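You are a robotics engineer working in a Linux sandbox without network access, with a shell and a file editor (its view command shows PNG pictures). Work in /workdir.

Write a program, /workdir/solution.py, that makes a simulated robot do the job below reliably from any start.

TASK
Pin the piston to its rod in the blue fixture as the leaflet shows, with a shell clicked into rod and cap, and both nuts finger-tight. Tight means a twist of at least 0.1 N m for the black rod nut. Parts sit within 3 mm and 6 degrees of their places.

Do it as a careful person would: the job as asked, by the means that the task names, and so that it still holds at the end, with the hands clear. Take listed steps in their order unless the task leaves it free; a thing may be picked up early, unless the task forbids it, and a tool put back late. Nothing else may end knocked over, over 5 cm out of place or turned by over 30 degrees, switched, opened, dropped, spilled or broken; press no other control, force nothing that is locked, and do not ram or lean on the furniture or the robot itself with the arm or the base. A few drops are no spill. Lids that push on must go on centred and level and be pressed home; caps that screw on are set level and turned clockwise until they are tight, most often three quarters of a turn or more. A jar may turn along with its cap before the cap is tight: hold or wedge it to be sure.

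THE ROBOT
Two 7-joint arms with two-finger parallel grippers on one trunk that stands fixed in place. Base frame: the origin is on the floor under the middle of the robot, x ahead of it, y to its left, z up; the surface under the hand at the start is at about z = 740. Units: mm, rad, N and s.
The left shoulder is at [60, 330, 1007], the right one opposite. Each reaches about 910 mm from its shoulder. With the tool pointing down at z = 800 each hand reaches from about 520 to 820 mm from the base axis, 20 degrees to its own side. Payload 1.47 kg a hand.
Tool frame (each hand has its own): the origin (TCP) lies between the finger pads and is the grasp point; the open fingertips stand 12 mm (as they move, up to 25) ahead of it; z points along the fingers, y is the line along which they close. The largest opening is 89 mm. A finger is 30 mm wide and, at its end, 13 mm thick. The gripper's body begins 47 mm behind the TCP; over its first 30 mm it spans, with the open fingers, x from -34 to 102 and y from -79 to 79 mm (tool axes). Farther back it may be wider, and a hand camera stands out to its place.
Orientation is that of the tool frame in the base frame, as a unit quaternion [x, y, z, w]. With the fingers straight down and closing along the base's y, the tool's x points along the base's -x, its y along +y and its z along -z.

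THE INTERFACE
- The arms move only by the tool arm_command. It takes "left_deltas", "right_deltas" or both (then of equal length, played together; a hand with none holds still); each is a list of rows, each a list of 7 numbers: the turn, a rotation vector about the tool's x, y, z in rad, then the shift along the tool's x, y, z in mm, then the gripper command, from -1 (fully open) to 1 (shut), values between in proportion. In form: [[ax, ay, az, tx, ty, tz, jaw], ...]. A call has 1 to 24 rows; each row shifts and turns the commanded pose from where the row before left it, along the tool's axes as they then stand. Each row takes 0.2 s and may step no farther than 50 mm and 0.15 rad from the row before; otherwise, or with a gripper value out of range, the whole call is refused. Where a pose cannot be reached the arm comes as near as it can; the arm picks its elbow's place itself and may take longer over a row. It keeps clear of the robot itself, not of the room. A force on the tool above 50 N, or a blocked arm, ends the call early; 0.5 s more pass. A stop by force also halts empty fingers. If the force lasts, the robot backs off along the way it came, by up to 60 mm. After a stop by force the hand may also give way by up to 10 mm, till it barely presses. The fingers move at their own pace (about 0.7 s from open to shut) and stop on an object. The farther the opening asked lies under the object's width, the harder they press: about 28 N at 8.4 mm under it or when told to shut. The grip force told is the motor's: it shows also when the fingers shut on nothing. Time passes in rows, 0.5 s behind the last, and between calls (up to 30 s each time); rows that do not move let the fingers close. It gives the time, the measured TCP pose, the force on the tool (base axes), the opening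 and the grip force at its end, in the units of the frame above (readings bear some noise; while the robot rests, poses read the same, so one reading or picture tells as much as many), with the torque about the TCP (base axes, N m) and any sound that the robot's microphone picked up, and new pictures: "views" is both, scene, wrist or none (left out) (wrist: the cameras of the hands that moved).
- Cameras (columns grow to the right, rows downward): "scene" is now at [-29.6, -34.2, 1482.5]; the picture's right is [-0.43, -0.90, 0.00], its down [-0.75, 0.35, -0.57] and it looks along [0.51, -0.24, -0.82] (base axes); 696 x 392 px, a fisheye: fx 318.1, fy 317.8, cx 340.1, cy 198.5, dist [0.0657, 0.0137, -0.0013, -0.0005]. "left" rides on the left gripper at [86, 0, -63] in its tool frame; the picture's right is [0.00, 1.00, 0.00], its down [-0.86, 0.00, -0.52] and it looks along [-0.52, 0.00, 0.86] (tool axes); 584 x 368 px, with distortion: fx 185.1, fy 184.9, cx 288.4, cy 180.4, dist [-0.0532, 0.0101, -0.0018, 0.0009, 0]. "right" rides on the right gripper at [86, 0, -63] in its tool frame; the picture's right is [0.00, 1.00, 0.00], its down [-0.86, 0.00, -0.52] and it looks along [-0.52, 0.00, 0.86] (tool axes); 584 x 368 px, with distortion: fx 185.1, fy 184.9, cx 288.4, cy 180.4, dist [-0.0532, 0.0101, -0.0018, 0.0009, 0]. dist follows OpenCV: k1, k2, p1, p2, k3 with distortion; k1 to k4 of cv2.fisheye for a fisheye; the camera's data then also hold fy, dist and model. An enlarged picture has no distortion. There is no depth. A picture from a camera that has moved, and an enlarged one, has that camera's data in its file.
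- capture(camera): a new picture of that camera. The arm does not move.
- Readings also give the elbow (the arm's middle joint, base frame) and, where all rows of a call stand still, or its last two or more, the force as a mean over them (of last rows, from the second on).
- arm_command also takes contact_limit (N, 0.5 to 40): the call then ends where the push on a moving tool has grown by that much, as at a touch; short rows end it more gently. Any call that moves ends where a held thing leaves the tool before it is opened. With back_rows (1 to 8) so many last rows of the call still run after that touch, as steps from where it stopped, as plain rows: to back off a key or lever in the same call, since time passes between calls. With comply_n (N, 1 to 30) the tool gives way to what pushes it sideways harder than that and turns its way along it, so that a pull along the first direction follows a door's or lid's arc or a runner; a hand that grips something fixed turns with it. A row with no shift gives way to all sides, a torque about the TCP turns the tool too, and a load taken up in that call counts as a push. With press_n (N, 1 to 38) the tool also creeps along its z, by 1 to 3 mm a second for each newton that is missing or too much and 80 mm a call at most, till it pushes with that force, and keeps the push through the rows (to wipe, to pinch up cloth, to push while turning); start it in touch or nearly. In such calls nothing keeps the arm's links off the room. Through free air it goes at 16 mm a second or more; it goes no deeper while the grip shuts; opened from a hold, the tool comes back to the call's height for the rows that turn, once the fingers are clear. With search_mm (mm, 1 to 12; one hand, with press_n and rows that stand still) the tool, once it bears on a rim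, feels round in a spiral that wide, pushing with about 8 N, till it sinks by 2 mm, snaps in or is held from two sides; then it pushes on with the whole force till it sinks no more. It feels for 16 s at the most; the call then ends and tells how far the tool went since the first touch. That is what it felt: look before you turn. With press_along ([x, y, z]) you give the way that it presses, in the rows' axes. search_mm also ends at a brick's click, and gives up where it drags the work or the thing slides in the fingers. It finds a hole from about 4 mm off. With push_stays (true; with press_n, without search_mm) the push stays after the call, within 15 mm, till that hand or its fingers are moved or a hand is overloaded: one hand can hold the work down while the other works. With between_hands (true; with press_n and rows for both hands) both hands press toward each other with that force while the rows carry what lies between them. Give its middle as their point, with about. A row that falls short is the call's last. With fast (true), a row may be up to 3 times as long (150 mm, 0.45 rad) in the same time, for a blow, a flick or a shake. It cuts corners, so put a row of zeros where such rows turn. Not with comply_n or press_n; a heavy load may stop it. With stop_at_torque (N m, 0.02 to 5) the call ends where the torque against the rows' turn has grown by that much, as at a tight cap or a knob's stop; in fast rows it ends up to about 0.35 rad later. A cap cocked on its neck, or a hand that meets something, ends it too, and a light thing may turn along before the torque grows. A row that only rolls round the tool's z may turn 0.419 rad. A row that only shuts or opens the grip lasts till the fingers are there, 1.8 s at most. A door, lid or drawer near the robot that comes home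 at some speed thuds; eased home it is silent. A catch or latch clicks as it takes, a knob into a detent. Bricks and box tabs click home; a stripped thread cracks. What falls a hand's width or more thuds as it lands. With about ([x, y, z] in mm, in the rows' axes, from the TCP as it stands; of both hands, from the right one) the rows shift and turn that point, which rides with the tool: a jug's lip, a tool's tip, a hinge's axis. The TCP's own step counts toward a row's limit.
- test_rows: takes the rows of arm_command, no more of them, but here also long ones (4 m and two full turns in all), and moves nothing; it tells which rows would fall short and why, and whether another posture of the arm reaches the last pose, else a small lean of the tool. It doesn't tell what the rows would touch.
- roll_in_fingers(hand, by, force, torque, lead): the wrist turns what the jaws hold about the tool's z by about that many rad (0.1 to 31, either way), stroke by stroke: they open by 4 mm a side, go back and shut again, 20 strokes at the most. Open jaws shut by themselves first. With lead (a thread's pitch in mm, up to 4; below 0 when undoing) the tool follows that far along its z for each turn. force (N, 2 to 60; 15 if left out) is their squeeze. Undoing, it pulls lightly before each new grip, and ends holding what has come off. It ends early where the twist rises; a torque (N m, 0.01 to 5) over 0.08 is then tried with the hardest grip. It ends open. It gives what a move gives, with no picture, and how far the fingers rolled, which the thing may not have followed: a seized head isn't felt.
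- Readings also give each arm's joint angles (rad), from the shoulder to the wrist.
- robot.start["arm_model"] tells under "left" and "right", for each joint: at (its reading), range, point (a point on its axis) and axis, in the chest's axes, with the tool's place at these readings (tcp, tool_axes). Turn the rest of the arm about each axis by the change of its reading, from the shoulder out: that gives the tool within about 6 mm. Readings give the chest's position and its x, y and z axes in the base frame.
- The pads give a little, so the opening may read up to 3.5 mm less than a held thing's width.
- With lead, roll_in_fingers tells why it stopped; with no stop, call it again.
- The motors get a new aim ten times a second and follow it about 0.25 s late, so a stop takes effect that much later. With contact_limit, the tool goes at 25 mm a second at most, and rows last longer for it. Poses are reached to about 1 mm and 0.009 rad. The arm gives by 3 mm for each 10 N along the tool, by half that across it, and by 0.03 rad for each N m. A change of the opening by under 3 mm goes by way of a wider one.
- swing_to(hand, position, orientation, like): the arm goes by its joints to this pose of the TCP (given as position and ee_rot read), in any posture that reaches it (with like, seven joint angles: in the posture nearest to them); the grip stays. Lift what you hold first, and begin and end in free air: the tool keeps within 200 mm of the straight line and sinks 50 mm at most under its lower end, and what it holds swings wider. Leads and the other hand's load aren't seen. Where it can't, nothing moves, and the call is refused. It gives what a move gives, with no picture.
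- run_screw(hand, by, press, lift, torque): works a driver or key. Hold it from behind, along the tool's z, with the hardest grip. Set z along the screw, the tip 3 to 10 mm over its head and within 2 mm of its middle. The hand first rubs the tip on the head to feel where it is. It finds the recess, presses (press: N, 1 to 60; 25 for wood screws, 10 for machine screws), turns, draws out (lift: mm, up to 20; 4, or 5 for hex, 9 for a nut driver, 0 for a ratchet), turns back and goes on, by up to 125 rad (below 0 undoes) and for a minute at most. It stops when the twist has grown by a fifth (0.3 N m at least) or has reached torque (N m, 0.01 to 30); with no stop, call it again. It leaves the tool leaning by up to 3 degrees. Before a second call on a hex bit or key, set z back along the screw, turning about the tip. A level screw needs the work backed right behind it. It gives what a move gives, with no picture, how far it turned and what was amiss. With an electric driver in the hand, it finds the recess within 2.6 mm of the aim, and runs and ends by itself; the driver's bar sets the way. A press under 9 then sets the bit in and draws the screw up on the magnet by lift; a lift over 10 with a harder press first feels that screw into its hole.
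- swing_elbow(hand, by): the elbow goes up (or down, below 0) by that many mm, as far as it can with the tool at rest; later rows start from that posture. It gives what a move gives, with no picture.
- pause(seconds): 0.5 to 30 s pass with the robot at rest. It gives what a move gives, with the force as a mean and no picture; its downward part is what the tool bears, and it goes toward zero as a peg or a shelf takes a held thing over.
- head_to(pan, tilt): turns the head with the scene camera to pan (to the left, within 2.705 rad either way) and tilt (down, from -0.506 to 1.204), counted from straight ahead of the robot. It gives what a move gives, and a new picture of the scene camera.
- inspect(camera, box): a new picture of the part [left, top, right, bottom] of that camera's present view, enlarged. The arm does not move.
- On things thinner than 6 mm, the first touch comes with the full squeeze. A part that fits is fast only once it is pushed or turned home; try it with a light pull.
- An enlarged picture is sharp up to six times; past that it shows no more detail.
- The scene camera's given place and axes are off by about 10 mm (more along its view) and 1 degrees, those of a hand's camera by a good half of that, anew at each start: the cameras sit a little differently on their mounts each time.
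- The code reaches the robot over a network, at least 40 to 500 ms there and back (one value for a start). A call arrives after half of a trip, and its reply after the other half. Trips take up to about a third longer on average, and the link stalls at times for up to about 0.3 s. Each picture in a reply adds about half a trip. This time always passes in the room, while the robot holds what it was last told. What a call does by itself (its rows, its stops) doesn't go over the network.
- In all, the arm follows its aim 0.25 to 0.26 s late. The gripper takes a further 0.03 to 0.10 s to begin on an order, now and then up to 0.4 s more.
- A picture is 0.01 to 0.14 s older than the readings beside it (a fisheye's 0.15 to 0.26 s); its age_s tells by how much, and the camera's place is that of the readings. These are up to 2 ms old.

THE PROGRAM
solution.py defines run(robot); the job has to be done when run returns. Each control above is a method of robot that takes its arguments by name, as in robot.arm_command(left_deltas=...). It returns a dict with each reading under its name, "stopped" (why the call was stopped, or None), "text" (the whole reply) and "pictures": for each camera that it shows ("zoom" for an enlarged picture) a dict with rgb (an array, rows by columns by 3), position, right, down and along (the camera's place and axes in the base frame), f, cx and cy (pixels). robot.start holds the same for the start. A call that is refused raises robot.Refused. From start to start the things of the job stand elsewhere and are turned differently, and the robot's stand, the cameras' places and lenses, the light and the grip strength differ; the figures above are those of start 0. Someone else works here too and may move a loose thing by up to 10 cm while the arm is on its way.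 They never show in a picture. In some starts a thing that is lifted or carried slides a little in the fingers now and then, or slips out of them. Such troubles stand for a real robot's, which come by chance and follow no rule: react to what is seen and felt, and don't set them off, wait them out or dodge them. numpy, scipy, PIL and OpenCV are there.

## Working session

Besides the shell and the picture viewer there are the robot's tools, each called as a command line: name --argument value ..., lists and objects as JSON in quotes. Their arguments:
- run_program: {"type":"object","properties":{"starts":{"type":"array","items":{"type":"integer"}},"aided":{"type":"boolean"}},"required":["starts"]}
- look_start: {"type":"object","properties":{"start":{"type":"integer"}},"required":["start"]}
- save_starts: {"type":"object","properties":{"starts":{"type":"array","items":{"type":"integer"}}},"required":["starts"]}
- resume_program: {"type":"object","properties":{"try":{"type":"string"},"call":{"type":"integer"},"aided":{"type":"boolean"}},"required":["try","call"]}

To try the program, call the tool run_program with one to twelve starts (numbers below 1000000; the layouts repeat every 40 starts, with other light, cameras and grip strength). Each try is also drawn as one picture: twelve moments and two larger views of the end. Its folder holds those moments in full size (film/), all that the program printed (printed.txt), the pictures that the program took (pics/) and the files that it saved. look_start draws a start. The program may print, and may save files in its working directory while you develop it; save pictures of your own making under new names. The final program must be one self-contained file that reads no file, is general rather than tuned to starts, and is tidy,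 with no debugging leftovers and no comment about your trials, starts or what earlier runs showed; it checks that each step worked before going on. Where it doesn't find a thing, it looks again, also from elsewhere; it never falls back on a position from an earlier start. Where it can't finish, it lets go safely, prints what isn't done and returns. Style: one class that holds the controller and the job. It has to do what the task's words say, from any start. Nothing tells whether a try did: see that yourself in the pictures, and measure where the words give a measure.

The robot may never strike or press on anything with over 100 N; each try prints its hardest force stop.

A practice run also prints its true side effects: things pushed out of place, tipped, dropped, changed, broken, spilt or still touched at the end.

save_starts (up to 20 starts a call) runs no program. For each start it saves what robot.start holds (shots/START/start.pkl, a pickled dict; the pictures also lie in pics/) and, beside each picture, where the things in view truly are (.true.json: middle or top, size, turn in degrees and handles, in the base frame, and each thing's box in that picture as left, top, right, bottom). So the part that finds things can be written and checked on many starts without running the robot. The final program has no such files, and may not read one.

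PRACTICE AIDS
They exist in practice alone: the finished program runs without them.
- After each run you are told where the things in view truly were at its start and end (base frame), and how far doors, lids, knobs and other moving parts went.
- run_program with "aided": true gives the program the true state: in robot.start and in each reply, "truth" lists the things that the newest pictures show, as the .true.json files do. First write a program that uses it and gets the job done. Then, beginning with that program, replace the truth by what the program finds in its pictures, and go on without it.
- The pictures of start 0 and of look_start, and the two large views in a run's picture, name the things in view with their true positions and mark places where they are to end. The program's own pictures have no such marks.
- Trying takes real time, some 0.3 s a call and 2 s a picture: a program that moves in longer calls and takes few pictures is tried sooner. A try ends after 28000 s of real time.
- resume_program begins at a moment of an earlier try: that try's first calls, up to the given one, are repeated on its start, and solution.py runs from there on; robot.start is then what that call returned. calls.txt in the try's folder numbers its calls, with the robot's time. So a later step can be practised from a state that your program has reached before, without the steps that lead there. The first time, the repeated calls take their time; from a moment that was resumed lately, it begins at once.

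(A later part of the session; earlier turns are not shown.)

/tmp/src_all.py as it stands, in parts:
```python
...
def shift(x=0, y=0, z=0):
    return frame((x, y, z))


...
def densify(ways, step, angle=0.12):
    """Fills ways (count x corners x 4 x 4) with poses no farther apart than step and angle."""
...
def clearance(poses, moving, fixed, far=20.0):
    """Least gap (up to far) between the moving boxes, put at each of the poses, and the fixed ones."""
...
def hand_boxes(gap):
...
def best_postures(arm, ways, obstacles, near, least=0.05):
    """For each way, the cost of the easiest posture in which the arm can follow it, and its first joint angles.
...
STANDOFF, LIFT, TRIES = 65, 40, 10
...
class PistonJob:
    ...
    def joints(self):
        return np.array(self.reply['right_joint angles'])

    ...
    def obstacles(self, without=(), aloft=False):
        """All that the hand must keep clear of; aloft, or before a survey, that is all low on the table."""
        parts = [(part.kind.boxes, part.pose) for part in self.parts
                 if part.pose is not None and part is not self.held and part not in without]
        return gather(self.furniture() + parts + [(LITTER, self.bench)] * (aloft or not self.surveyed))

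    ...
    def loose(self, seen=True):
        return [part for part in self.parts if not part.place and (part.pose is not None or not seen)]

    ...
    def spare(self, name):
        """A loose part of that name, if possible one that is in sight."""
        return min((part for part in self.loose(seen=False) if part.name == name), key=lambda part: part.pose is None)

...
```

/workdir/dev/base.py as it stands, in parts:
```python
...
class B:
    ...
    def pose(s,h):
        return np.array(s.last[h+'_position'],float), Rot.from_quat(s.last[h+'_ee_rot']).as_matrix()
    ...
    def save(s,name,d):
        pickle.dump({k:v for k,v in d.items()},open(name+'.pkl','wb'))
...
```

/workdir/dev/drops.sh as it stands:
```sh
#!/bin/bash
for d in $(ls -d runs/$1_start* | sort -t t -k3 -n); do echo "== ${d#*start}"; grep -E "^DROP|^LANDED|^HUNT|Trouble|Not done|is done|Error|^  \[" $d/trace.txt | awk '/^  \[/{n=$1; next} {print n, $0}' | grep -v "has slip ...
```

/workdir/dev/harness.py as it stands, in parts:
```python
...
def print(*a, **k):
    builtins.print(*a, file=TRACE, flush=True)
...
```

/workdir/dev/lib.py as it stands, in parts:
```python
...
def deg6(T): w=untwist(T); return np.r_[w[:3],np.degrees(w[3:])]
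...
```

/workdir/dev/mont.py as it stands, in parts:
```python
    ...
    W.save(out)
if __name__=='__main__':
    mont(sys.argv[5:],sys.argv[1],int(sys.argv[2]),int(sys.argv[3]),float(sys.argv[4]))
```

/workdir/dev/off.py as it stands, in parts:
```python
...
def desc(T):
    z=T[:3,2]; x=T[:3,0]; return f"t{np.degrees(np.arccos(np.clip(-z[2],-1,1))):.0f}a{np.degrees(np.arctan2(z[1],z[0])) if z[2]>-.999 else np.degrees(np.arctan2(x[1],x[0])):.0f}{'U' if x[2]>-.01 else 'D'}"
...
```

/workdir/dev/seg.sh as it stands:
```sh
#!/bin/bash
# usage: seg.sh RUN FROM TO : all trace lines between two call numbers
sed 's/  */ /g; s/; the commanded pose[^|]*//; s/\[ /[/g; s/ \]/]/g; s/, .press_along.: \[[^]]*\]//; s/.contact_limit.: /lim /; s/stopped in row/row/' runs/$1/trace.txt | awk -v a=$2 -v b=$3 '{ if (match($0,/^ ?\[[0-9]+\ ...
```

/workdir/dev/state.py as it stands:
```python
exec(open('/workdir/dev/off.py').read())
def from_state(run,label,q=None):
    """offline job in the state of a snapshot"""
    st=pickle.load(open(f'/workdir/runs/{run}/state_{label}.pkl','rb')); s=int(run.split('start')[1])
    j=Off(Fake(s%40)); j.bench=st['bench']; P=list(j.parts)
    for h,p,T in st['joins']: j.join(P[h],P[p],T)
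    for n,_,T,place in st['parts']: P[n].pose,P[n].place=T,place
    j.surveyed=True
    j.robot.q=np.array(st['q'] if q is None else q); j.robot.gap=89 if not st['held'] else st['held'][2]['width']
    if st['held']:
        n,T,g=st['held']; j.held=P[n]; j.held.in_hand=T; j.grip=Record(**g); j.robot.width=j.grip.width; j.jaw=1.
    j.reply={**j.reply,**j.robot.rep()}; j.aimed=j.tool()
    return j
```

run_program --starts '[0,1,2,4,5,12,13,19,21,25,32,35]' --aided true

```text
start 0: the program ran to its end; ended at 1318 s after 718 calls; force stops 0; side effects: none; picture: runs/030_start0/film.png
truly, at the start (base frame, mm): piston middle [338.0, -302.0, 765.0], turned -79.0 degrees; connecting rod middle [494.0, -71.0, 750.0], turned -96.0 degrees; piston pin middle [410.0, -371.0, 767.0], turned -90.0 degrees; rod cap middle [378.0, -176.0, 754.0], turned 71.0 degrees; bearing shell middle [361.0, -74.0, 750.0], turned -72.0 degrees; bearing shell middle [316.0, -109.0, 750.0], turned -90.0 degrees; black rod nut middle [293.0, -183.0, 745.0], turned -175.0 degrees; black rod nut middle [488.0, -158.0, 745.0], turned -92.0 degrees; air line plug middle [380.0, 28.0, 746.0], turned 90.0 degrees; air line plug middle [420.0, 28.0, 746.0], turned 90.0 degrees; air line plug middle [340.0, 28.0, 746.0], turned 90.0 degrees; air line plug middle [460.0, 28.0, 746.0], turned 90.0 degrees; air line plug middle [300.0, 28.0, 746.0], turned 90.0 degrees
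truly, at the end (base frame, mm): piston middle [550.0, -271.0, 769.0], turned 89.0 degrees; connecting rod middle [550.0, -271.0, 847.0], turned -91.0 degrees; piston pin middle [551.0, -271.0, 771.0], turned 89.0 degrees; rod cap middle [550.0, -271.0, 908.0], turned 89.0 degrees; bearing shell middle [550.0, -271.0, 904.0], turned -91.0 degrees; bearing shell middle [550.0, -271.0, 883.0], turned -91.0 degrees; black rod nut middle [551.0, -239.0, 926.0], turned 9.0 degrees; black rod nut middle [550.0, -303.0, 926.0], turned -112.0 degrees; valve bridge middle [415.0, 530.0, 748.0], turned -86.0 degrees; piston and rod leaflet middle [777.0, -256.0, 953.0], turned -90.0 degrees; valve bridge middle [415.0, 580.0, 748.0], turned -94.0 degrees; rocker shaft middle [565.0, 510.0, 753.0], turned -90.0 degrees; air line plug middle [420.0, 28.0, 746.0], turned 90.0 degrees; air line plug middle [380.0, 28.0, 746.0], turned 90.0 degrees; air line plug middle [460.0, 28.0, 746.0], turned 90.0 degrees; black valve spring middle [385.0, 662.0, 761.0], turned 60.0 degrees

start 1: the program ran to its end; ended at 1262 s after 784 calls; force stops 0; side effects: al line3 b was pushed out of place; picture: runs/030_start1/film.png
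truly, at the start (base frame, mm): piston middle [396.0, -254.0, 765.0], turned 171.0 degrees; connecting rod middle [484.0, -70.0, 750.0], turned -76.0 degrees; piston pin middle [410.0, -371.0, 767.0], turned -90.0 degrees; rod cap middle [617.0, -192.0, 754.0], turned 164.0 degrees; bearing shell middle [346.0, -76.0, 750.0], turned -122.0 degrees; bearing shell middle [333.0, -150.0, 750.0], turned -102.0 degrees; black rod nut middle [486.0, -186.0, 745.0], turned 41.0 degrees; black rod nut middle [333.0, -430.0, 745.0], turned -74.0 degrees; air line plug middle [380.0, 28.0, 746.0], turned 90.0 degrees; air line plug middle [420.0, 28.0, 746.0], turned 90.0 degrees; air line plug middle [340.0, 28.0, 746.0], turned 90.0 degrees; air line plug middle [460.0, 28.0, 746.0], turned 90.0 degrees; air line plug middle [300.0, 28.0, 746.0], turned 90.0 degrees
truly, at the end (base frame, mm): piston middle [550.0, -272.0, 769.0], turned -90.0 degrees; connecting rod middle [550.0, -273.0, 847.0], turned -91.0 degrees; piston pin middle [551.0, -272.0, 772.0], turned 90.0 degrees; rod cap middle [550.0, -272.0, 908.0], turned 89.0 degrees; bearing shell middle [550.0, -272.0, 904.0], turned 90.0 degrees; bearing shell middle [550.0, -273.0, 883.0], turned -91.0 degrees; black rod nut middle [550.0, -305.0, 926.0], turned -112.0 degrees; black rod nut middle [551.0, -241.0, 926.0], turned 8.0 degrees; valve bridge middle [415.0, 530.0, 748.0], turned -86.0 degrees; piston and rod leaflet middle [777.0, -256.0, 953.0], turned -90.0 degrees; valve bridge middle [415.0, 580.0, 748.0], turned -94.0 degrees; rocker shaft middle [565.0, 510.0, 753.0], turned -90.0 degrees; air line plug middle [420.0, 28.0, 746.0], turned 90.0 degrees; air line plug middle [460.0, 28.0, 746.0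], turned 90.0 degrees; air line plug middle [340.0, 28.0, 746.0], turned 90.0 degrees; black valve spring middle [385.0, 662.0, 761.0], turned 60.0 degrees

start 2: the program ran to its end; ended at 302 s after 180 calls; force stops 0; side effects: none; picture: runs/030_start2/film.png
truly, at the start (base frame, mm): piston middle [503.0, -314.0, 765.0], turned 179.0 degrees; connecting rod middle [594.0, -173.0, 750.0], turned -100.0 degrees; piston pin middle [460.0, -421.0, 767.0], turned -90.0 degrees; rod cap middle [424.0, -170.0, 754.0], turned 101.0 degrees; bearing shell middle [372.0, -105.0, 750.0], turned -91.0 degrees; bearing shell middle [392.0, -321.0, 750.0], turned -92.0 degrees; black rod nut middle [446.0, -80.0, 745.0], turned -129.0 degrees; black rod nut middle [355.0, -480.0, 745.0], turned 67.0 degrees; air line plug middle [350.0, -22.0, 746.0], turned 90.0 degrees; air line plug middle [390.0, -22.0, 746.0], turned 90.0 degrees; air line plug middle [430.0, -22.0, 746.0], turned 90.0 degrees; air line plug middle [470.0, -22.0, 746.0], turned 90.0 degrees; air line plug middle [510.0, -22.0, 746.0], turned 90.0 degrees
truly, at the end (base frame, mm): piston middle [465.0, -247.0, 773.0], turned -127.0 degrees; connecting rod middle [594.0, -173.0, 750.0], turned -100.0 degrees; piston pin middle [460.0, -421.0, 767.0], turned -90.0 degrees; rod cap middle [424.0, -170.0, 754.0], turned 101.0 degrees; bearing shell middle [372.0, -105.0, 750.0], turned -91.0 degrees; bearing shell middle [392.0, -321.0, 750.0], turned -92.0 degrees; black rod nut middle [446.0, -80.0, 745.0], turned -129.0 degrees; black rod nut middle [355.0, -480.0, 745.0], turned 67.0 degrees; valve bridge middle [465.0, 480.0, 748.0], turned -86.0 degrees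; valve bridge middle [465.0, 530.0, 748.0], turned -94.0 degrees; black valve spring middle [435.0, 612.0, 761.0], turned 60.0 degrees; rocker shaft middle [615.0, 460.0, 753.0], turned -90.0 degrees
KeyError('lost for good')

start 4: the program ran to its end; ended at 721 s after 517 calls; force stops 0; side effects: none; picture: runs/030_start4/film.png
truly, at the start (base frame, mm): piston middle [299.0, -342.0, 765.0], turned -149.0 degrees; connecting rod middle [541.0, -144.0, 750.0], turned -87.0 degrees; piston pin middle [410.0, -372.0, 767.0], turned -90.0 degrees; rod cap middle [472.0, -47.0, 754.0], turned -169.0 degrees; bearing shell middle [362.0, -166.0, 750.0], turned -100.0 degrees; bearing shell middle [342.0, -102.0, 750.0], turned -73.0 degrees; black rod nut middle [418.0, -246.0, 745.0], turned -45.0 degrees; black rod nut middle [348.0, -230.0, 745.0], turned 108.0 degrees; air line plug middle [460.0, 28.0, 746.0], turned 90.0 degrees; air line plug middle [420.0, 28.0, 746.0], turned 90.0 degrees; air line plug middle [380.0, 28.0, 746.0], turned 90.0 degrees; air line plug middle [340.0, 28.0, 746.0], turned 90.0 degrees; air line plug middle [300.0, 28.0, 746.0], turned 90.0 degrees; air line chart middle [777.0, 197.0, 953.0], turned -90.0 degrees; piston and rod leaflet middle [774.0, -251.0, 953.0], turned -90.0 degrees
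truly, at the end (base frame, mm): piston middle [550.0, -271.0, 769.0], turned -90.0 degrees; connecting rod middle [550.0, -271.0, 847.0], turned 90.0 degrees; piston pin middle [551.0, -271.0, 771.0], turned 90.0 degrees; rod cap middle [472.0, -47.0, 754.0], turned -169.0 degrees; bearing shell middle [550.0, -271.0, 883.0], turned -90.0 degrees; bearing shell middle [472.0, -47.0, 758.0], turned 12.0 degrees; black rod nut middle [418.0, -246.0, 745.0], turned -45.0 degrees; black rod nut middle [348.0, -230.0, 745.0], turned 108.0 degrees; valve bridge middle [415.0, 530.0, 748.0], turned -86.0 degrees; valve bridge middle [415.0, 580.0, 748.0], turned -94.0 degrees; rocker shaft middle [565.0, 510.0, 753.0], turned -90.0 degrees; black valve spring middle [385.0, 662.0, 761.0], turned 60.0 degrees; piston and rod leaflet middle [774.0, -251.0, 953.0], turned -90.0 degrees
KeyError('lost for good')

start 5: the program ran to its end; ended at 452 s after 346 calls; force stops 0; side effects: none; picture: runs/030_start5/film.png
truly, at the start (base frame, mm): piston middle [413.0, -285.0, 765.0], turned -169.0 degrees; connecting rod middle [543.0, -102.0, 750.0], turned -97.0 degrees; piston pin middle [410.0, -372.0, 767.0], turned -90.0 degrees; rod cap middle [397.0, -157.0, 754.0], turned -115.0 degrees; bearing shell middle [293.0, -82.0, 750.0], turned -95.0 degrees; bearing shell middle [335.0, -217.0, 750.0], turned -73.0 degrees; black rod nut middle [564.0, -393.0, 745.0], turned 30.0 degrees; black rod nut middle [413.0, -41.0, 745.0], turned -41.0 degrees; air line plug middle [380.0, 28.0, 746.0], turned 90.0 degrees; air line plug middle [420.0, 28.0, 746.0], turned 90.0 degrees; air line plug middle [340.0, 28.0, 746.0], turned 90.0 degrees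; air line plug middle [460.0, 28.0, 746.0], turned 90.0 degrees; air line plug middle [300.0, 28.0, 746.0], turned 90.0 degrees
truly, at the end (base frame, mm): piston middle [550.0, -272.0, 769.0], turned -90.0 degrees; connecting rod middle [565.0, -184.0, 752.0], turned -85.0 degrees; piston pin middle [410.0, -372.0, 767.0], turned -90.0 degrees; rod cap middle [397.0, -157.0, 754.0], turned -115.0 degrees; bearing shell middle [293.0, -82.0, 750.0], turned -95.0 degrees; bearing shell middle [335.0, -217.0, 750.0], turned -73.0 degrees; black rod nut middle [564.0, -393.0, 745.0], turned 30.0 degrees; black rod nut middle [413.0, -41.0, 745.0], turned -41.0 degrees; valve bridge middle [415.0, 530.0, 748.0], turned -86.0 degrees; piston and rod leaflet middle [783.0, -244.0, 953.0], turned -89.0 degrees; valve bridge middle [415.0, 580.0, 748.0], turned -94.0 degrees; rocker shaft middle [565.0, 510.0, 753.0], turned -90.0 degrees; air line plug middle [420.0, 28.0, 746.0], turned 90.0 degrees; air line plug middle [380.0, 28.0, 746.0], turned 90.0 degrees; air line plug middle [460.0, 28.0, 746.0], turned 90.0 degrees; black valve spring middle [385.0, 662.0, 761.0], turned 60.0 degrees
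gave up seat_rod1

start 12: the program ran to its end; ended at 603 s after 511 calls; force stops 0; side effects: none; picture: runs/030_start12/film.png
truly, at the start (base frame, mm): piston middle [427.0, -462.0, 765.0], turned 67.0 degrees; connecting rod middle [565.0, -141.0, 750.0], turned -90.0 degrees; piston pin middle [410.0, -372.0, 767.0], turned -90.0 degrees; rod cap middle [389.0, -50.0, 754.0], turned 170.0 degrees; bearing shell middle [296.0, -44.0, 750.0], turned -96.0 degrees; bearing shell middle [377.0, -283.0, 750.0], turned -127.0 degrees; black rod nut middle [406.0, -209.0, 745.0], turned -49.0 degrees; black rod nut middle [360.0, -141.0, 745.0], turned 9.0 degrees; air line plug middle [460.0, 28.0, 746.0], turned 90.0 degrees; air line plug middle [420.0, 28.0, 746.0], turned 90.0 degrees; air line plug middle [380.0, 28.0, 746.0], turned 90.0 degrees; air line plug middle [340.0, 28.0, 746.0], turned 90.0 degrees; air line plug middle [300.0, 28.0, 746.0], turned 90.0 degrees; air line chart middle [777.0, 197.0, 953.0], turned -90.0 degrees; piston and rod leaflet middle [779.0, -245.0, 953.0], turned -90.0 degrees
truly, at the end (base frame, mm): piston middle [550.0, -272.0, 769.0], turned 90.0 degrees; connecting rod middle [551.0, -272.0, 847.0], turned -90.0 degrees; piston pin middle [551.0, -272.0, 771.0], turned 90.0 degrees; rod cap middle [389.0, -50.0, 754.0], turned 170.0 degrees; bearing shell middle [296.0, -44.0, 750.0], turned -96.0 degrees; bearing shell middle [650.0, -236.0, 750.0], turned -113.0 degrees; black rod nut middle [406.0, -209.0, 745.0], turned -49.0 degrees; black rod nut middle [360.0, -141.0, 745.0], turned 9.0 degrees; valve bridge middle [415.0, 530.0, 748.0], turned -86.0 degrees; piston and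 rod leaflet middle [779.0, -245.0, 953.0], turned -90.0 degrees; valve bridge middle [415.0, 580.0, 748.0], turned -94.0 degrees; rocker shaft middle [565.0, 510.0, 753.0], turned -90.0 degrees; air line plug middle [420.0, 28.0, 746.0], turned 90.0 degrees; air line plug middle [380.0, 28.0, 746.0], turned 90.0 degrees; air line plug middle [460.0, 28.0, 746.0], turned 90.0 degrees; black valve spring middle [385.0, 662.0, 761.0], turned 60.0 degrees
gave up line_rod3

start 13: the program ran to its end; ended at 1484 s after 819 calls; force stops 0; side effects: none; picture: runs/030_start13/film.png
truly, at the start (base frame, mm): piston middle [425.0, -266.0, 765.0], turned -95.0 degrees; connecting rod middle [553.0, -89.0, 750.0], turned -105.0 degrees; piston pin middle [410.0, -372.0, 767.0], turned -90.0 degrees; rod cap middle [413.0, -84.0, 754.0], turned 112.0 degrees; bearing shell middle [320.0, -84.0, 750.0], turned -83.0 degrees; bearing shell middle [339.0, -161.0, 750.0], turned -116.0 degrees; black rod nut middle [397.0, -167.0, 745.0], turned -88.0 degrees; black rod nut middle [335.0, -353.0, 745.0], turned 176.0 degrees; air line plug middle [460.0, 28.0, 746.0], turned 90.0 degrees; air line plug middle [420.0, 28.0, 746.0], turned 90.0 degrees; air line plug middle [380.0, 28.0, 746.0], turned 90.0 degrees; air line plug middle [340.0, 28.0, 746.0], turned 90.0 degrees; air line plug middle [300.0, 28.0, 746.0], turned 90.0 degrees; air line chart middle [777.0, 197.0, 953.0], turned -90.0 degrees; piston and rod leaflet middle [780.0, -266.0, 953.0], turned -91.0 degrees
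truly, at the end (base frame, mm): piston middle [550.0, -272.0, 769.0], turned 90.0 degrees; connecting rod middle [550.0, -273.0, 847.0], turned -91.0 degrees; piston pin middle [550.0, -272.0, 771.0], turned 90.0 degrees; rod cap middle [551.0, -272.0, 908.0], turned -91.0 degrees; bearing shell middle [551.0, -272.0, 904.0], turned 90.0 degrees; bearing shell middle [550.0, -273.0, 883.0], turned -91.0 degrees; black rod nut middle [550.0, -241.0, 926.0], turned -112.0 degrees; black rod nut middle [549.0, -305.0, 926.0], turned 69.0 degrees; valve bridge middle [415.0, 530.0, 748.0], turned -86.0 degrees; piston and rod leaflet middle [780.0, -266.0, 953.0], turned -91.0 degrees; valve bridge middle [415.0, 580.0, 748.0], turned -94.0 degrees; rocker shaft middle [565.0, 510.0, 753.0], turned -90.0 degrees; air line plug middle [420.0, 28.0, 746.0], turned 90.0 degrees; air line plug middle [380.0, 28.0, 746.0], turned 90.0 degrees; air line plug middle [460.0, 28.0, 746.0], turned 90.0 degrees; black valve spring middle [385.0, 662.0, 761.0], turned 60.0 degrees

start 19: the program ran to its end; ended at 1444 s after 635 calls; force stops 0; side effects: none; picture: runs/030_start19/film.png
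truly, at the start (base frame, mm): piston middle [408.0, -509.0, 765.0], turned -120.0 degrees; connecting rod middle [633.0, -177.0, 750.0], turned -78.0 degrees; piston pin middle [510.0, -472.0, 767.0], turned -90.0 degrees; rod cap middle [473.0, -145.0, 754.0], turned -148.0 degrees; bearing shell middle [499.0, -226.0, 750.0], turned -89.0 degrees; bearing shell middle [386.0, -274.0, 750.0], turned -98.0 degrees; black rod nut middle [581.0, -306.0, 745.0], turned -45.0 degrees; black rod nut middle [380.0, -197.0, 745.0], turned -33.0 degrees; air line plug middle [400.0, -72.0, 746.0], turned 90.0 degrees; air line plug middle [440.0, -72.0, 746.0], turned 90.0 degrees; air line plug middle [480.0, -72.0, 746.0], turned 90.0 degrees
truly, at the end (base frame, mm): piston middle [649.0, -372.0, 769.0], turned -91.0 degrees; connecting rod middle [650.0, -372.0, 847.0], turned -91.0 degrees; piston pin middle [651.0, -372.0, 771.0], turned -91.0 degrees; rod cap middle [650.0, -372.0, 908.0], turned -91.0 degrees; bearing shell middle [650.0, -372.0, 883.0], turned -91.0 degrees; bearing shell middle [650.0, -372.0, 904.0], turned 90.0 degrees; black rod nut middle [649.0, -404.0, 926.0], turned -161.0 degrees; black rod nut middle [650.0, -340.0, 926.0], turned -56.0 degrees; valve bridge middle [515.0, 430.0, 748.0], turned -86.0 degrees; valve bridge middle [515.0, 480.0, 748.0], turned -94.0 degrees; black valve spring middle [485.0, 562.0, 761.0], turned 60.0 degrees; piston and rod leaflet middle [887.0, -359.0, 953.0], turned -89.0 degrees; black valve spring middle [485.0, 619.0, 761.0], turned 10.0 degrees; air line plug middle [520.0, -72.0, 746.0], turned 90.0 degrees; air line plug middle [480.0, -72.0, 746.0], turned 90.0 degrees; air line plug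 middle [560.0, -72.0, 746.0], turned 90.0 degrees

start 21: the program ran to its end; ended at 425 s after 326 calls; force stops 0; side effects: none; picture: runs/030_start21/film.png
truly, at the start (base frame, mm): piston middle [397.0, -296.0, 765.0], turned 39.0 degrees; connecting rod middle [493.0, -102.0, 750.0], turned -88.0 degrees; piston pin middle [410.0, -371.0, 767.0], turned -90.0 degrees; rod cap middle [471.0, -182.0, 754.0], turned -178.0 degrees; bearing shell middle [350.0, -204.0, 750.0], turned -79.0 degrees; bearing shell middle [293.0, -262.0, 750.0], turned -113.0 degrees; black rod nut middle [479.0, -388.0, 745.0], turned -91.0 degrees; black rod nut middle [305.0, -122.0, 745.0], turned -23.0 degrees; air line plug middle [380.0, 28.0, 746.0], turned 90.0 degrees; air line plug middle [420.0, 28.0, 746.0], turned 90.0 degrees; air line plug middle [340.0, 28.0, 746.0], turned 90.0 degrees; air line plug middle [460.0, 28.0, 746.0], turned 90.0 degrees; air line plug middle [300.0, 28.0, 746.0], turned 90.0 degrees
truly, at the end (base frame, mm): piston middle [550.0, -271.0, 769.0], turned 90.0 degrees; connecting rod middle [551.0, -271.0, 847.0], turned -90.0 degrees; piston pin middle [407.0, -425.0, 749.0], turned -93.0 degrees; rod cap middle [471.0, -182.0, 754.0], turned -178.0 degrees; bearing shell middle [350.0, -204.0, 750.0], turned -79.0 degrees; bearing shell middle [293.0, -262.0, 750.0], turned -113.0 degrees; black rod nut middle [479.0, -388.0, 745.0], turned -91.0 degrees; black rod nut middle [305.0, -122.0, 745.0], turned -23.0 degrees; valve bridge middle [415.0, 530.0, 748.0], turned -86.0 degrees; piston and rod leaflet middle [783.0, -249.0, 953.0], turned -88.0 degrees; valve bridge middle [415.0, 580.0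, 748.0], turned -94.0 degrees; rocker shaft middle [565.0, 510.0, 753.0], turned -90.0 degrees; air line plug middle [420.0, 28.0, 746.0], turned 90.0 degrees; air line plug middle [380.0, 28.0, 746.0], turned 90.0 degrees; air line plug middle [460.0, 28.0, 746.0], turned 90.0 degrees; black valve spring middle [385.0, 662.0, 761.0], turned 60.0 degrees
gave up seat_pin2

start 25: the program ran to its end; ended at 1347 s after 850 calls; force stops 0; side effects: none; picture: runs/030_start25/film.png
truly, at the start (base frame, mm): piston middle [468.0, -294.0, 765.0], turned -51.0 degrees; connecting rod middle [629.0, -169.0, 750.0], turned -92.0 degrees; piston pin middle [510.0, -372.0, 767.0], turned -90.0 degrees; rod cap middle [643.0, -19.0, 754.0], turned 148.0 degrees; bearing shell middle [478.0, -108.0, 750.0], turned -63.0 degrees; bearing shell middle [418.0, -91.0, 750.0], turned -83.0 degrees; black rod nut middle [473.0, -165.0, 745.0], turned -64.0 degrees; black rod nut middle [634.0, -403.0, 745.0], turned -15.0 degrees; air line plug middle [400.0, 28.0, 746.0], turned 90.0 degrees; air line plug middle [440.0, 28.0, 746.0], turned 90.0 degrees; air line plug middle [480.0, 28.0, 746.0], turned 90.0 degrees; air line plug middle [520.0, 28.0, 746.0], turned 90.0 degrees; air line plug middle [560.0, 28.0, 746.0], turned 90.0 degrees
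truly, at the end (base frame, mm): piston middle [650.0, -272.0, 769.0], turned 90.0 degrees; connecting rod middle [650.0, -273.0, 847.0], turned -91.0 degrees; piston pin middle [651.0, -272.0, 771.0], turned 90.0 degrees; rod cap middle [650.0, -272.0, 908.0], turned -91.0 degrees; bearing shell middle [650.0, -273.0, 883.0], turned -91.0 degrees; bearing shell middle [650.0, -272.0, 904.0], turned -91.0 degrees; black rod nut middle [650.0, -241.0, 926.0], turned -111.0 degrees; black rod nut middle [649.0, -305.0, 926.0], turned -53.0 degrees; piston and rod leaflet middle [878.0, -270.0, 953.0], turned -89.0 degrees; valve bridge middle [515.0, 530.0, 748.0], turned -86.0 degrees; valve bridge middle [515.0, 580.0, 748.0], turned -94.0 degrees; air line plug middle [520.0, 28.0, 746.0], turned 90.0 degrees; air line plug middle [480.0, 28.0, 746.0], turned 90.0 degrees; air line plug middle [560.0, 28.0, 746.0], turned 90.0 degrees; air line plug middle [440.0, 28.0, 746.0], turned 90.0 degrees

start 32: the program ran to its end; ended at 711 s after 491 calls; force stops 0; side effects: none; picture: runs/030_start32/film.png
truly, at the start (base frame, mm): piston middle [400.0, -367.0, 765.0], turned -125.0 degrees; connecting rod middle [532.0, -188.0, 750.0], turned -73.0 degrees; piston pin middle [410.0, -472.0, 767.0], turned -90.0 degrees; rod cap middle [418.0, -539.0, 754.0], turned -7.0 degrees; bearing shell middle [348.0, -188.0, 750.0], turned -76.0 degrees; bearing shell middle [294.0, -205.0, 750.0], turned -109.0 degrees; black rod nut middle [321.0, -529.0, 745.0], turned -142.0 degrees; black rod nut middle [381.0, -247.0, 745.0], turned -114.0 degrees; air line plug middle [380.0, -72.0, 746.0], turned 90.0 degrees; air line plug middle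 [420.0, -72.0, 746.0], turned 90.0 degrees; air line plug middle [340.0, -72.0, 746.0], turned 90.0 degrees; air line plug middle [460.0, -72.0, 746.0], turned 90.0 degrees; air line plug middle [300.0, -72.0, 746.0], turned 90.0 degrees; air line chart middle [777.0, 97.0, 953.0], turned -90.0 degrees
truly, at the end (base frame, mm): piston middle [550.0, -371.0, 769.0], turned -90.0 degrees; connecting rod middle [550.0, -372.0, 847.0], turned -90.0 degrees; piston pin middle [557.0, -499.0, 749.0], turned -48.0 degrees; rod cap middle [418.0, -539.0, 754.0], turned -7.0 degrees; bearing shell middle [348.0, -188.0, 750.0], turned -76.0 degrees; bearing shell middle [294.0, -205.0, 750.0], turned -109.0 degrees; black rod nut middle [321.0, -529.0, 745.0], turned -142.0 degrees; black rod nut middle [381.0, -247.0, 745.0], turned -114.0 degrees; valve bridge middle [415.0, 430.0, 748.0], turned -86.0 degrees; valve bridge middle [415.0, 480.0, 748.0], turned -94.0 degrees; black valve spring middle [385.0, 562.0, 761.0], turned 60.0 degrees; piston and rod leaflet middle [780.0, -368.0, 953.0], turned -90.0 degrees; rocker shaft middle [565.0, 410.0, 753.0], turned -90.0 degrees; air line plug middle [420.0, -72.0, 746.0], turned 90.0 degrees; air line plug middle [380.0, -72.0, 746.0], turned 90.0 degrees; air line plug middle [460.0, -72.0, 746.0], turned 90.0 degrees
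gave up seat_pin2

start 35: the program ran to its end; ended at 1662 s after 849 calls; force stops 0; side effects: none; picture: runs/030_start35/film.png
truly, at the start (base frame, mm): piston middle [564.0, -214.0, 766.0], turned -111.0 degrees; connecting rod middle [635.0, -107.0, 750.0], turned -91.0 degrees; piston pin middle [510.0, -371.0, 767.0], turned -90.0 degrees; rod cap middle [587.0, -31.0, 754.0], turned -1.0 degrees; bearing shell middle [498.0, -93.0, 750.0], turned -113.0 degrees; bearing shell middle [488.0, -300.0, 750.0], turned -116.0 degrees; black rod nut middle [584.0, -383.0, 745.0], turned -86.0 degrees; black rod nut middle [427.0, -196.0, 745.0], turned -72.0 degrees; air line plug middle [480.0, 28.0, 746.0], turned 90.0 degrees; air line plug middle [440.0, 28.0, 746.0], turned 90.0 degrees; air line plug middle [520.0, 28.0, 746.0], turned 90.0 degrees; air line plug middle [400.0, 28.0, 746.0], turned 90.0 degrees; air line plug middle [560.0, 28.0, 746.0], turned 90.0 degrees
truly, at the end (base frame, mm): piston middle [650.0, -272.0, 769.0], turned -90.0 degrees; connecting rod middle [650.0, -272.0, 847.0], turned -91.0 degrees; piston pin middle [651.0, -272.0, 772.0], turned 90.0 degrees; rod cap middle [650.0, -272.0, 908.0], turned -90.0 degrees; bearing shell middle [650.0, -272.0, 904.0], turned 90.0 degrees; bearing shell middle [650.0, -272.0, 883.0], turned -91.0 degrees; black rod nut middle [650.0, -304.0, 926.0], turned -108.0 degrees; black rod nut middle [651.0, -240.0, 926.0], turned -108.0 degrees; piston and rod leaflet middle [884.0, -256.0, 953.0], turned -89.0 degrees; valve bridge middle [515.0, 530.0, 748.0], turned -86.0 degrees; valve bridge middle [515.0, 580.0, 748.0], turned -94.0 degrees;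 air line plug middle [520.0, 28.0, 746.0], turned 90.0 degrees; air line plug middle [480.0, 28.0, 746.0], turned 90.0 degrees; air line plug middle [560.0, 28.0, 746.0], turned 90.0 degrees; air line plug middle [440.0, 28.0, 746.0], turned 90.0 degrees
```

```bash
cd /workdir; bash dev/drops.sh 030
```

```text
== 0
[101] DROP piston [-81 49 83 11 4 -4]
[134] HUNT piston (array([-93., -0., 35.]), array([ 86., -32., -31.])) 9s
[134] LANDED piston [([-93, -2, 37], 157, 90)]
[155] DROP piston [-184 -1 79 44 -0 -18]
[171] LANDED piston [([-177, 13, 26], 59, 0)]
[573] DROP cap [ -0 -1 212 1 -179 1]
[590] LANDED cap [([-0, -1, 169], 90, 180)]
[718] The job is done.
== 1
[136] DROP piston [-158 241 158 14 32 -52]
[158] LANDED piston [([-160, 240, 26], -143, 0)]
[784] The job is done.
== 2
[85] DROP piston [-76 53 86 17 12 -22]
[122] HUNT piston None 36s
[122] LANDED piston [([-134, 74, 34], -127, 99)]
[122] piston is not to be seen.
[150] HUNT piston None 37s
[150] piston is not to be seen.
[180] HUNT piston None 34s
[180] if self.lost >= 3: raise KeyError('lost for good')
[180] KeyError: 'lost for good'
[180] KeyError('lost for good')
== 4
[158] DROP rod [-28 77 176 -22 36 -20]
[173] LANDED rod [([3, 110, 11], 107, 90)]
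[420] DROP shell [-77 224 97 -0 -0 100]
[455] HUNT cap None 31s
[455] LANDED shell [([1, 0, 144], -90, 0), ([-77, 224, 19], 12, 0)]
[455] cap is not to be seen.
[485] HUNT cap None 27s
[485] cap is not to be seen.
[515] HUNT cap None 22s
[515] if self.lost >= 3: raise KeyError('lost for good')
[515] KeyError: 'lost for good'
[515] KeyError('lost for good')
== 5
[154] DROP rod [ 6 97 154 -12 58 -25]
[168] LANDED rod [([14, 87, 13], -85, 89)]
x8 [177] no grip was found for the rod.
[346] NOT DONE
== 12
[265] DROP pin [-19 101 111 22 -22 -30]
[283] LANDED pin [([-22, 120, 10], 59, 90)]
[407] DROP shell [ -2 7 263 -47 -38 74]
[427] LANDED shell [([-253, 228, 11], -96, 0), ([101, 36, 11], -113, 0)]
[437] shell is not where it was set.
x7 [458] no grip was found for the shell.
[511] NOT DONE
== 13
[572] DROP cap [-161 10 98 -1 51 -55 ]
[582] LANDED cap [([-133, -31, 11], -136, 90)]
[717] DROP nut [-35 -35 208 4 2 -0]
[729] LANDED nut [([-0, 32, 187], -110, 0), ([-68, 199, 9], 32, 93)]
[819] The job is done.
== 19
[356] fingers missed the shell.
[474] cap has slid in the fingers.
[635] The job is done.
== 21
[139] DROP rod [ -8 171 50 -1 90 2]
[154] LANDED rod [([-56, 171, 11], -88, 90)]
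[218] rod does not sit right.
[254] DROP pin [-166 -149 125 7 -29 -172]
[276] LANDED pin [([-144, -153, 10], -93, 90)]
x8 [276] no grip was found for the pin.
[326] NOT DONE
== 25
[113] DROP piston [-60 -1 5 -0 -0 0]
[121] piston does not come to its stop.
[149] LANDED piston [([-230, -5, 26], 0, 0)]
[221] DROP rod [-53 95 108 -12 70 -2 ]
[234] LANDED rod [([-84, 82, 13], -81, 89)]
[265] DROP rod [-109 86 135 -37. 49 30]
[279] LANDED rod [([-96, 77, 11], -43, 90)]
[476] DROP cap [ -7 253 41 0 -0 -122]
[478] a move ended 26 mm short (None).
[506] LANDED cap [([-200, 9, 15], -150, 0)]
[565] DROP cap [-200 8 67 0 0 119]
[580] LANDED cap [([-205, 17, 15], -129, 0)]
[642] DROP cap [-162 22 49 -46 81 46]
[658] LANDED cap [([-170, 10, 11], -31, 90)]
[681] DROP cap [ -71 10 204 -14 -150 -41]
[700] LANDED cap [([-93, 21, 11], 60, 90)]
[850] The job is done.
== 32
[103] piston is not where it should be.
[134] DROP piston [-106 -2 83 -4 11 8]
[144] LANDED piston [([-110, -1, 26], -85, 0)]
[164] piston lies badly in the hand.
[241] piston has slid in the fingers.
[428] DROP pin [ -21 -139 148 31 -32 -129]
[440] LANDED pin [([7, -127, 10], -48, 90)]
x8 [440] no grip was found for the pin.
[490] NOT DONE
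== 35
[142] DROP piston [-90 55 39 0 -0 -32]
[159] LANDED piston [([-104, 61, 26], -138, 0)]
[283] DROP pin [ -34 -126 183 32 -38 -110]
[298] LANDED pin [([-15, -160, 10], 25, 90)]
[441] DROP shell [-98 216 91 0 -0 116 ]
[454] LANDED shell [([-91, 219, 11], 176, 0), ([-1, -0, 144], -90, 0)]
[693] DROP cap [ -0 -0 213 0 -179 -0 ]
[709] LANDED cap [([-1, -0, 169], -89, 180)]
[849] The job is done.
```

```bash
cd /workdir; cat > dev/nogrip.py <<'E'
exec(open('/workdir/dev/state.py').read())
import glob
CASES=[('030_start5','rod'),('030_start12','shell'),('030_start21','pin'),('030_start32','pin')]
def case(run,name):
    L=sorted(glob.glob(f'/workdir/runs/{run}/state_trouble*.pkl'),key=lambda p:int(p.split('trouble')[1][:-4]))
    j=from_state(run,L[-2].split('state_')[1][:-4]); 
    part=j.spare(name)
    if name=='shell': part=max((p for p in j.loose() if p.name==name),key=lambda p:p.pose[0,3])
    return j,part
if __name__=='__main__':
  for run,name in CASES:
    j,part=case(run,name)
    print(run,j.bench[:2,3].round(),name,deg6(inv(j.bench)@part.pose).round(), 'z row',part.pose[2,:3].round(2))
    fixed=j.obstacles(without=j.loose())
    G=part.kind.grips; holds=(part.kind.symmetry@np.array([g.pose for g in G])[:,None]); n=holds.shape[1]
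    T=(part.pose@holds).reshape(-1,4,4); op=np.repeat([g.opening for g in G],n); w=np.repeat([g.width for g in G],n)
    ways=np.stack([T@shift(z=-STANDOFF),T,shift(z=LIFT)@T],1)
    table,others=(Record(pose=fixed.pose[s], half=fixed.half[s]) for s in (np.s_[:1], np.s_[1:]))
    rows=[]
    for i in range(len(T)):
        h=hand_boxes(op[i]); a=clearance(T[i:i+1],h,table,far=10)[0]
        if a<-1: continue
        b=clearance(T[i:i+1],h,others,far=30)[0]; c=clearance(densify(ways[i:i+1,:2],10)[0],h,others,far=30).min(); d=clearance(densify(ways[i:i+1,1:],10)[0],hand_boxes(w[i]),others,far=30).min()
        e=best_postures(j.arm,ways[i:i+1],fixed,j.joints(),0.05)[0][0] if min(b,c,d)>-6 else np.nan
        rows.append((min(a,b,c,d),f'{desc(T[i])} w{w[i]} table {a:.1f} at {b:.1f} in {c:.1f} up {d:.1f} arm {e:.1f}'))
    for r in sorted(rows,reverse=True)[:9]: print('   ',r[1])
E
python3 dev/nogrip.py
```

```text
030_start5 [ 551. -271.] rod [62. 92. 10. -4. 90.  4.] z row [-1. -0.  0.]
    t40a5D w23.0 table 0.2 at -0.1 in -0.1 up -0.6 arm 2.0
    t40a5U w23.0 table 0.2 at -0.1 in -0.1 up -0.6 arm 1.5
    t40a5D w23.0 table 0.2 at -0.1 in -0.1 up -0.6 arm 2.0
    t40a5U w23.0 table 0.2 at -0.1 in -0.1 up -0.6 arm 1.5
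    t10a-175U w80.0 table 9.4 at -6.9 in -6.9 up -7.5 arm nan
    t10a-175U w80.0 table 9.4 at -6.9 in -6.9 up -7.5 arm nan
    t10a-175U w80.0 table 6.4 at -7.4 in -7.4 up -7.6 arm nan
    t10a-175U w80.0 table 6.4 at -7.4 in -7.4 up -7.6 arm nan
    t10a-175U w80.0 table 2.5 at -8.1 in -8.1 up -8.2 arm nan
030_start12 [ 549. -272.] shell [100.  35.  22.  -0.  -0. 158.] z row [ 0. -0.  1.]
    t0a158U w43 table 10.0 at -20.6 in -20.6 up -19.6 arm nan
    t0a158U w43 table 10.0 at -20.6 in -20.6 up -19.6 arm nan
    t0a158U w43 table 10.0 at -20.7 in -20.7 up -18.7 arm nan
    t0a158U w43 table 10.0 at -20.7 in -20.7 up -18.7 arm nan
    t50a-22U w43 table 1.7 at -25.0 in -25.0 up -31.3 arm nan
    t15a-22U w43 table 10.0 at -35.3 in -35.3 up -35.3 arm nan
    t15a-22U w43 table 10.0 at -35.3 in -35.3 up -35.3 arm nan
    t15a-22D w43 table 10.0 at -35.3 in -35.3 up -35.3 arm nan
    t15a-22D w43 table 10.0 at -35.3 in -35.3 up -35.3 arm nan
030_start21 [ 551. -272.] pin [-144. -153.    9.    0.    0.   -3.] z row [-0. -0.  1.]
    t0a87U w56.4 table 6.4 at 11.6 in 11.6 up 11.6 arm inf
    t0a87U w56.4 table 6.4 at 11.6 in 11.6 up 11.6 arm inf
    t5a-93D w56.4 table 6.4 at 12.4 in 12.4 up 12.4 arm inf
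    t10a-93D w56.4 table 6.3 at 20.5 in 20.5 up 19.8 arm inf
    t15a-93D w56.4 table 6.2 at 19.9 in 19.9 up 19.6 arm 4.5
    t20a-93D w56.4 table 6.1 at 19.1 in 19.1 up 18.9 arm 3.4
    t25a-93D w56.4 table 6.0 at 19.1 in 19.1 up 18.0 arm 4.0
    t30a-93U w56.4 table 5.9 at 15.5 in 15.5 up 15.5 arm 1.6
    t30a-93D w56.4 table 5.9 at 19.1 in 19.1 up 17.1 arm 1.4
030_start32 [ 549. -372.] pin [   7. -128.    9.    0.    0.   42.] z row [-0.  0.  1.]
    t0a42U w18.0 table 10.0 at 13.6 in 13.6 up 13.6 arm 1.3
    t0a42U w18.0 table 10.0 at 13.6 in 13.6 up 13.6 arm 1.3
    t0a42U w18.0 table 7.3 at 13.6 in 13.6 up 13.6 arm 1.4
    t0a42U w18.0 table 7.3 at 13.6 in 13.6 up 13.6 arm 1.4
    t0a132U w56.4 table 6.4 at 21.4 in 21.4 up 21.4 arm 2.2
    t0a132U w56.4 table 6.4 at 21.4 in 21.4 up 21.4 arm 2.2
    t5a-48D w56.4 table 6.3 at 19.0 in 19.0 up 19.0 arm 1.6
    t5a132U w56.4 table 6.3 at 21.4 in 21.4 up 21.4 arm 3.4
    t10a132U w56.4 table 6.3 at 15.4 in 7.0 up 15.4 arm inf
```

```bash
cd /workdir; grep -n -E "thud|stopped|hardest|heard" runs/030_start1/trace.txt | grep -v TOUCH | sed -E 's/F\[.*gap/gap/' | cut -c1-200 | head; cat runs/030_start1/printed.txt | head; ls runs/030_start1 runs/030_start1/film
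```

```text
156:  [137] t190 arm_c n1  at [-146.42  226.92  192.2 ] gap 88.7  heard: thud
837:  [699] t876 arm_c n3 {'press_n': 4, 'press_along': [-0.022284187162228755, -0.0017948524907850036, 0.9997500655199055], 'search_mm': 4} at [ -1.67  32.2  216.98] gap 13.1  the right tool went sin
849:['stopped', 'text', 'time', 'left_position', 'left_ee_rot', 'left_force', 'left_mean force', 'left_torque', 'left_finger_gap', 'left_gripper_force', 'left_joint angles', 'left_elbow', 'right_posit
854:  [713] t1028 roll_ n0 {'by': np.float64(11.260869763931897), 'lead': 1.25, 'torque': 0.2} at [  0.53  31.41 210.38] gap 22.3  fingers rolled: 1.798 | strokes: 3 | stopped: the twist at the wrist 
905:  [753] t1078 arm_c n3 {'press_n': 4, 'press_along': [-0.02034633436054975, 0.004108786674542821, 0.9997845490655232], 'search_mm': 4} at [ -0.1  -32.49 217.06] gap 13.3  the right tool went since
921:  [767] t1230 roll_ n0 {'by': np.float64(11.260464366639757), 'lead': 1.25, 'torque': 0.2} at [ -0.4  -32.49 209.56] gap 21.7  fingers rolled: 1.902 | strokes: 3 | stopped: the twist at the wrist 
937:  [778] t1256 roll_ n0 {'by': np.float64(4.848279609320551), 'lead': 1.25, 'torque': 0.2} at [ -0.37  31.21 208.15] gap 23.2  fingers rolled: 0.384 | strokes: 2 | stopped: the twist at the wrist r
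runs/030_start1:
calls.txt
film
film.png
log.pkl
pics
printed.txt
solution.py
state_lambda6.pkl
state_lambda7.pkl
state_lambda8.pkl
state_line_cap4.pkl
state_line_rod3.pkl
state_make_room0.pkl
state_push_pin3.pkl
state_seat_cap5.pkl
state_seat_pin2.pkl
state_seat_piston0.pkl
state_seat_rod1.pkl
state_trouble138.pkl
trace.txt

runs/030_start1/film:
00_0s.png
01_37s.png
02_102s.png
03_143s.png
04_206s.png
05_286s.png
06_393s.png
07_548s.png
08_752s.png
09_880s.png
10_1063s.png
11_1262s.png
```

```bash
cd /workdir; W=170 bash dev/seg.sh 030_start1 112 140 | sed -E 's/F\[.*gap/gap/'; python3 - <<'E'
from PIL import Image
ims=[Image.open(f'/workdir/runs/030_start1/film/{n}.png') for n in ('03_143s','04_206s')]
print(ims[0].size)
w,h=ims[0].size; m=Image.new('RGB',(2*w,h)); [m.paste(i,(k*w,0)) for k,i in enumerate(ims)]; m.save('/tmp/m.png')
E
```

```text
>> survey piston[-155. 17. 25.] rod[-66. 201. 10.] cap[-35. -140. 14.] pin[-140. -100. 28.] shell[-217. 121. 11.] shell[-203. 195. 11.] nut[-217. -159. 5.] nut[-64. 86. 5
>> plan piston cost 7.0 skirts t40a-99U -> t40a-0U 1.1s
 [113] t158 arm_c n1 at [-130.91 30.53 349.09] gap 88.5 
 [114] t159 swing n0 at [-131.32 42.13 323.49] gap 88.5 dq 0.02 q [-0.03 -0.51 0.21 2.27 0.19 1.22 0.35] 
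 [115] t161 swing n0 at [-132.54 56.33 280.49] gap 88.5 dq 0.01 q [0.27 -0.37 -0.01 2.26 0.11 1.23 0.69] 
 [116] t162 swing n0 at [-138.55 69.43 229.49] gap 88.5 dq 0.04 q [0.52 -0.23 -0.21 2.25 0.04 1.24 1.03] 
 [117] t163 swing n0 at [-148.56 74.82 179.99] gap 88.5 dq 0.09 q [0.76 -0.09 -0.38 2.24 -0.03 1.24 1.36] 
 [118] t164 swing n0 at [-156.66 72.81 142.39] gap 88.5 dq 0.16 q [0.97 0.04 -0.52 2.22 -0.1 1.26 1.71] 
 [119] t165 swing n0 at [-157.35 64.61 126.19] gap 88.5 dq 0.05 q [1.37 0.17 -0.86 2.21 -0.18 1.26 2.05] 
 [120] t167 swing n0 at [-147.35 61.12 136.89] gap 88.5 dq 0.03 q [1.68 0.3 -1.1 2.2 -0.26 1.28 2.4] 
 [121] t168 arm_c n2 at [-148.05 59.02 85.29] gap 88.5 
>> see piston share 0.93 n717 change [0.26 0.3 -0.11 0.03 -0.03 0.29] at [-154.47 17.69 -0.1 0.05 0.01 -98.89] [([-153.8, 18.0, 26.1], 171.0, 0)]
 [123] t169 arm_c n2 at [-149.75 48.72 69.29] gap 88.5 
 [124] t170 arm_c n2 at [-149.85 44.12 67.39] gap 88.5 
 [125] t171 arm_c n1 at [-151.05 43.32 65.49] gap 88.5 
 glide err [-0.47 0.53 1.25 0.06 -0.25 -0.38]
 [126] t173 arm_c n7 {lim 5} at [-154.52 21.31 40.69] gap 88.5 
 [127] t174 arm_c n3 {lim 5} at [-153.23 21.72 37.89] gap 88.5 
 [128] t176 arm_c n1 at [-153.63 21.82 37.99] gap 71.6 
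 [129] t177 arm_c n3 at [-153.62 20.21 77.09] gap 71.6 
>> hand piston share 0.88 n698 change [-0.12 -0.06 0.21 0.14 -0.08 -0.19] at [-154.22 16.04 38.76 0.08 0.06 -99.04] [([-153.8, 17.0, 65.1], 171.0, 0)]
 [131] t183 arm_c n1 at [-152.9 19.51 96.89] gap 71.6 
 [132] t184 swing n0 at [-138.37 82.23 146.29] gap 71.6 dq 0.06 q [1.83 0.15 -1.22 2.26 -0.36 1.18 2.38] 
 [133] t185 swing n0 at [-135.22 133.43 185.69] gap 71.6 dq 0.16 q [1.98 0.02 -1.28 2.17 -0.39 1.24 2.34] 
 [134] t186 swing n0 at [-137.86 172.43 207.59] gap 71.6 dq 0.03 q [2.36 -0.08 -1.59 2.09 -0.4 1.28 2.27] 
 [135] t188 swing n0 at [-143.1 205.02 208.6] gap 71.6 dq 0.01 q [2.62 -0.26 -1.75 2. -0.48 1.36 2.26] 
 [136] t189 swing n0 at [-146.22 226.72 192.2] gap 71.6 dq 0.01 q [2.32 -0.21 -1.52 2.13 -0.34 1.09 1.91] 
DROP piston [-158.02 241.16 158.48 14.88 32.91 -52.73]
 [137] t190 arm_c n1 at [-146.42 226.92 192.2] gap 88.7 heard: thud
 [138] t191 arm_c n1 at [-146.52 226.92 192.1] gap 0.1 
Trouble: the piston has slipped.
== snapshot trouble138 call 138
 [139] t192 arm_c n1 at [-146.52 226.92 192.2] gap 0.1 
 [140] t195 swing n0 at [-139.59 195.62 175.4] gap 0.1 dq 0.01 q [2.11 -0.18 -1.4 2.21 -0.31 1.03 1.77] 
(640, 400)
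```

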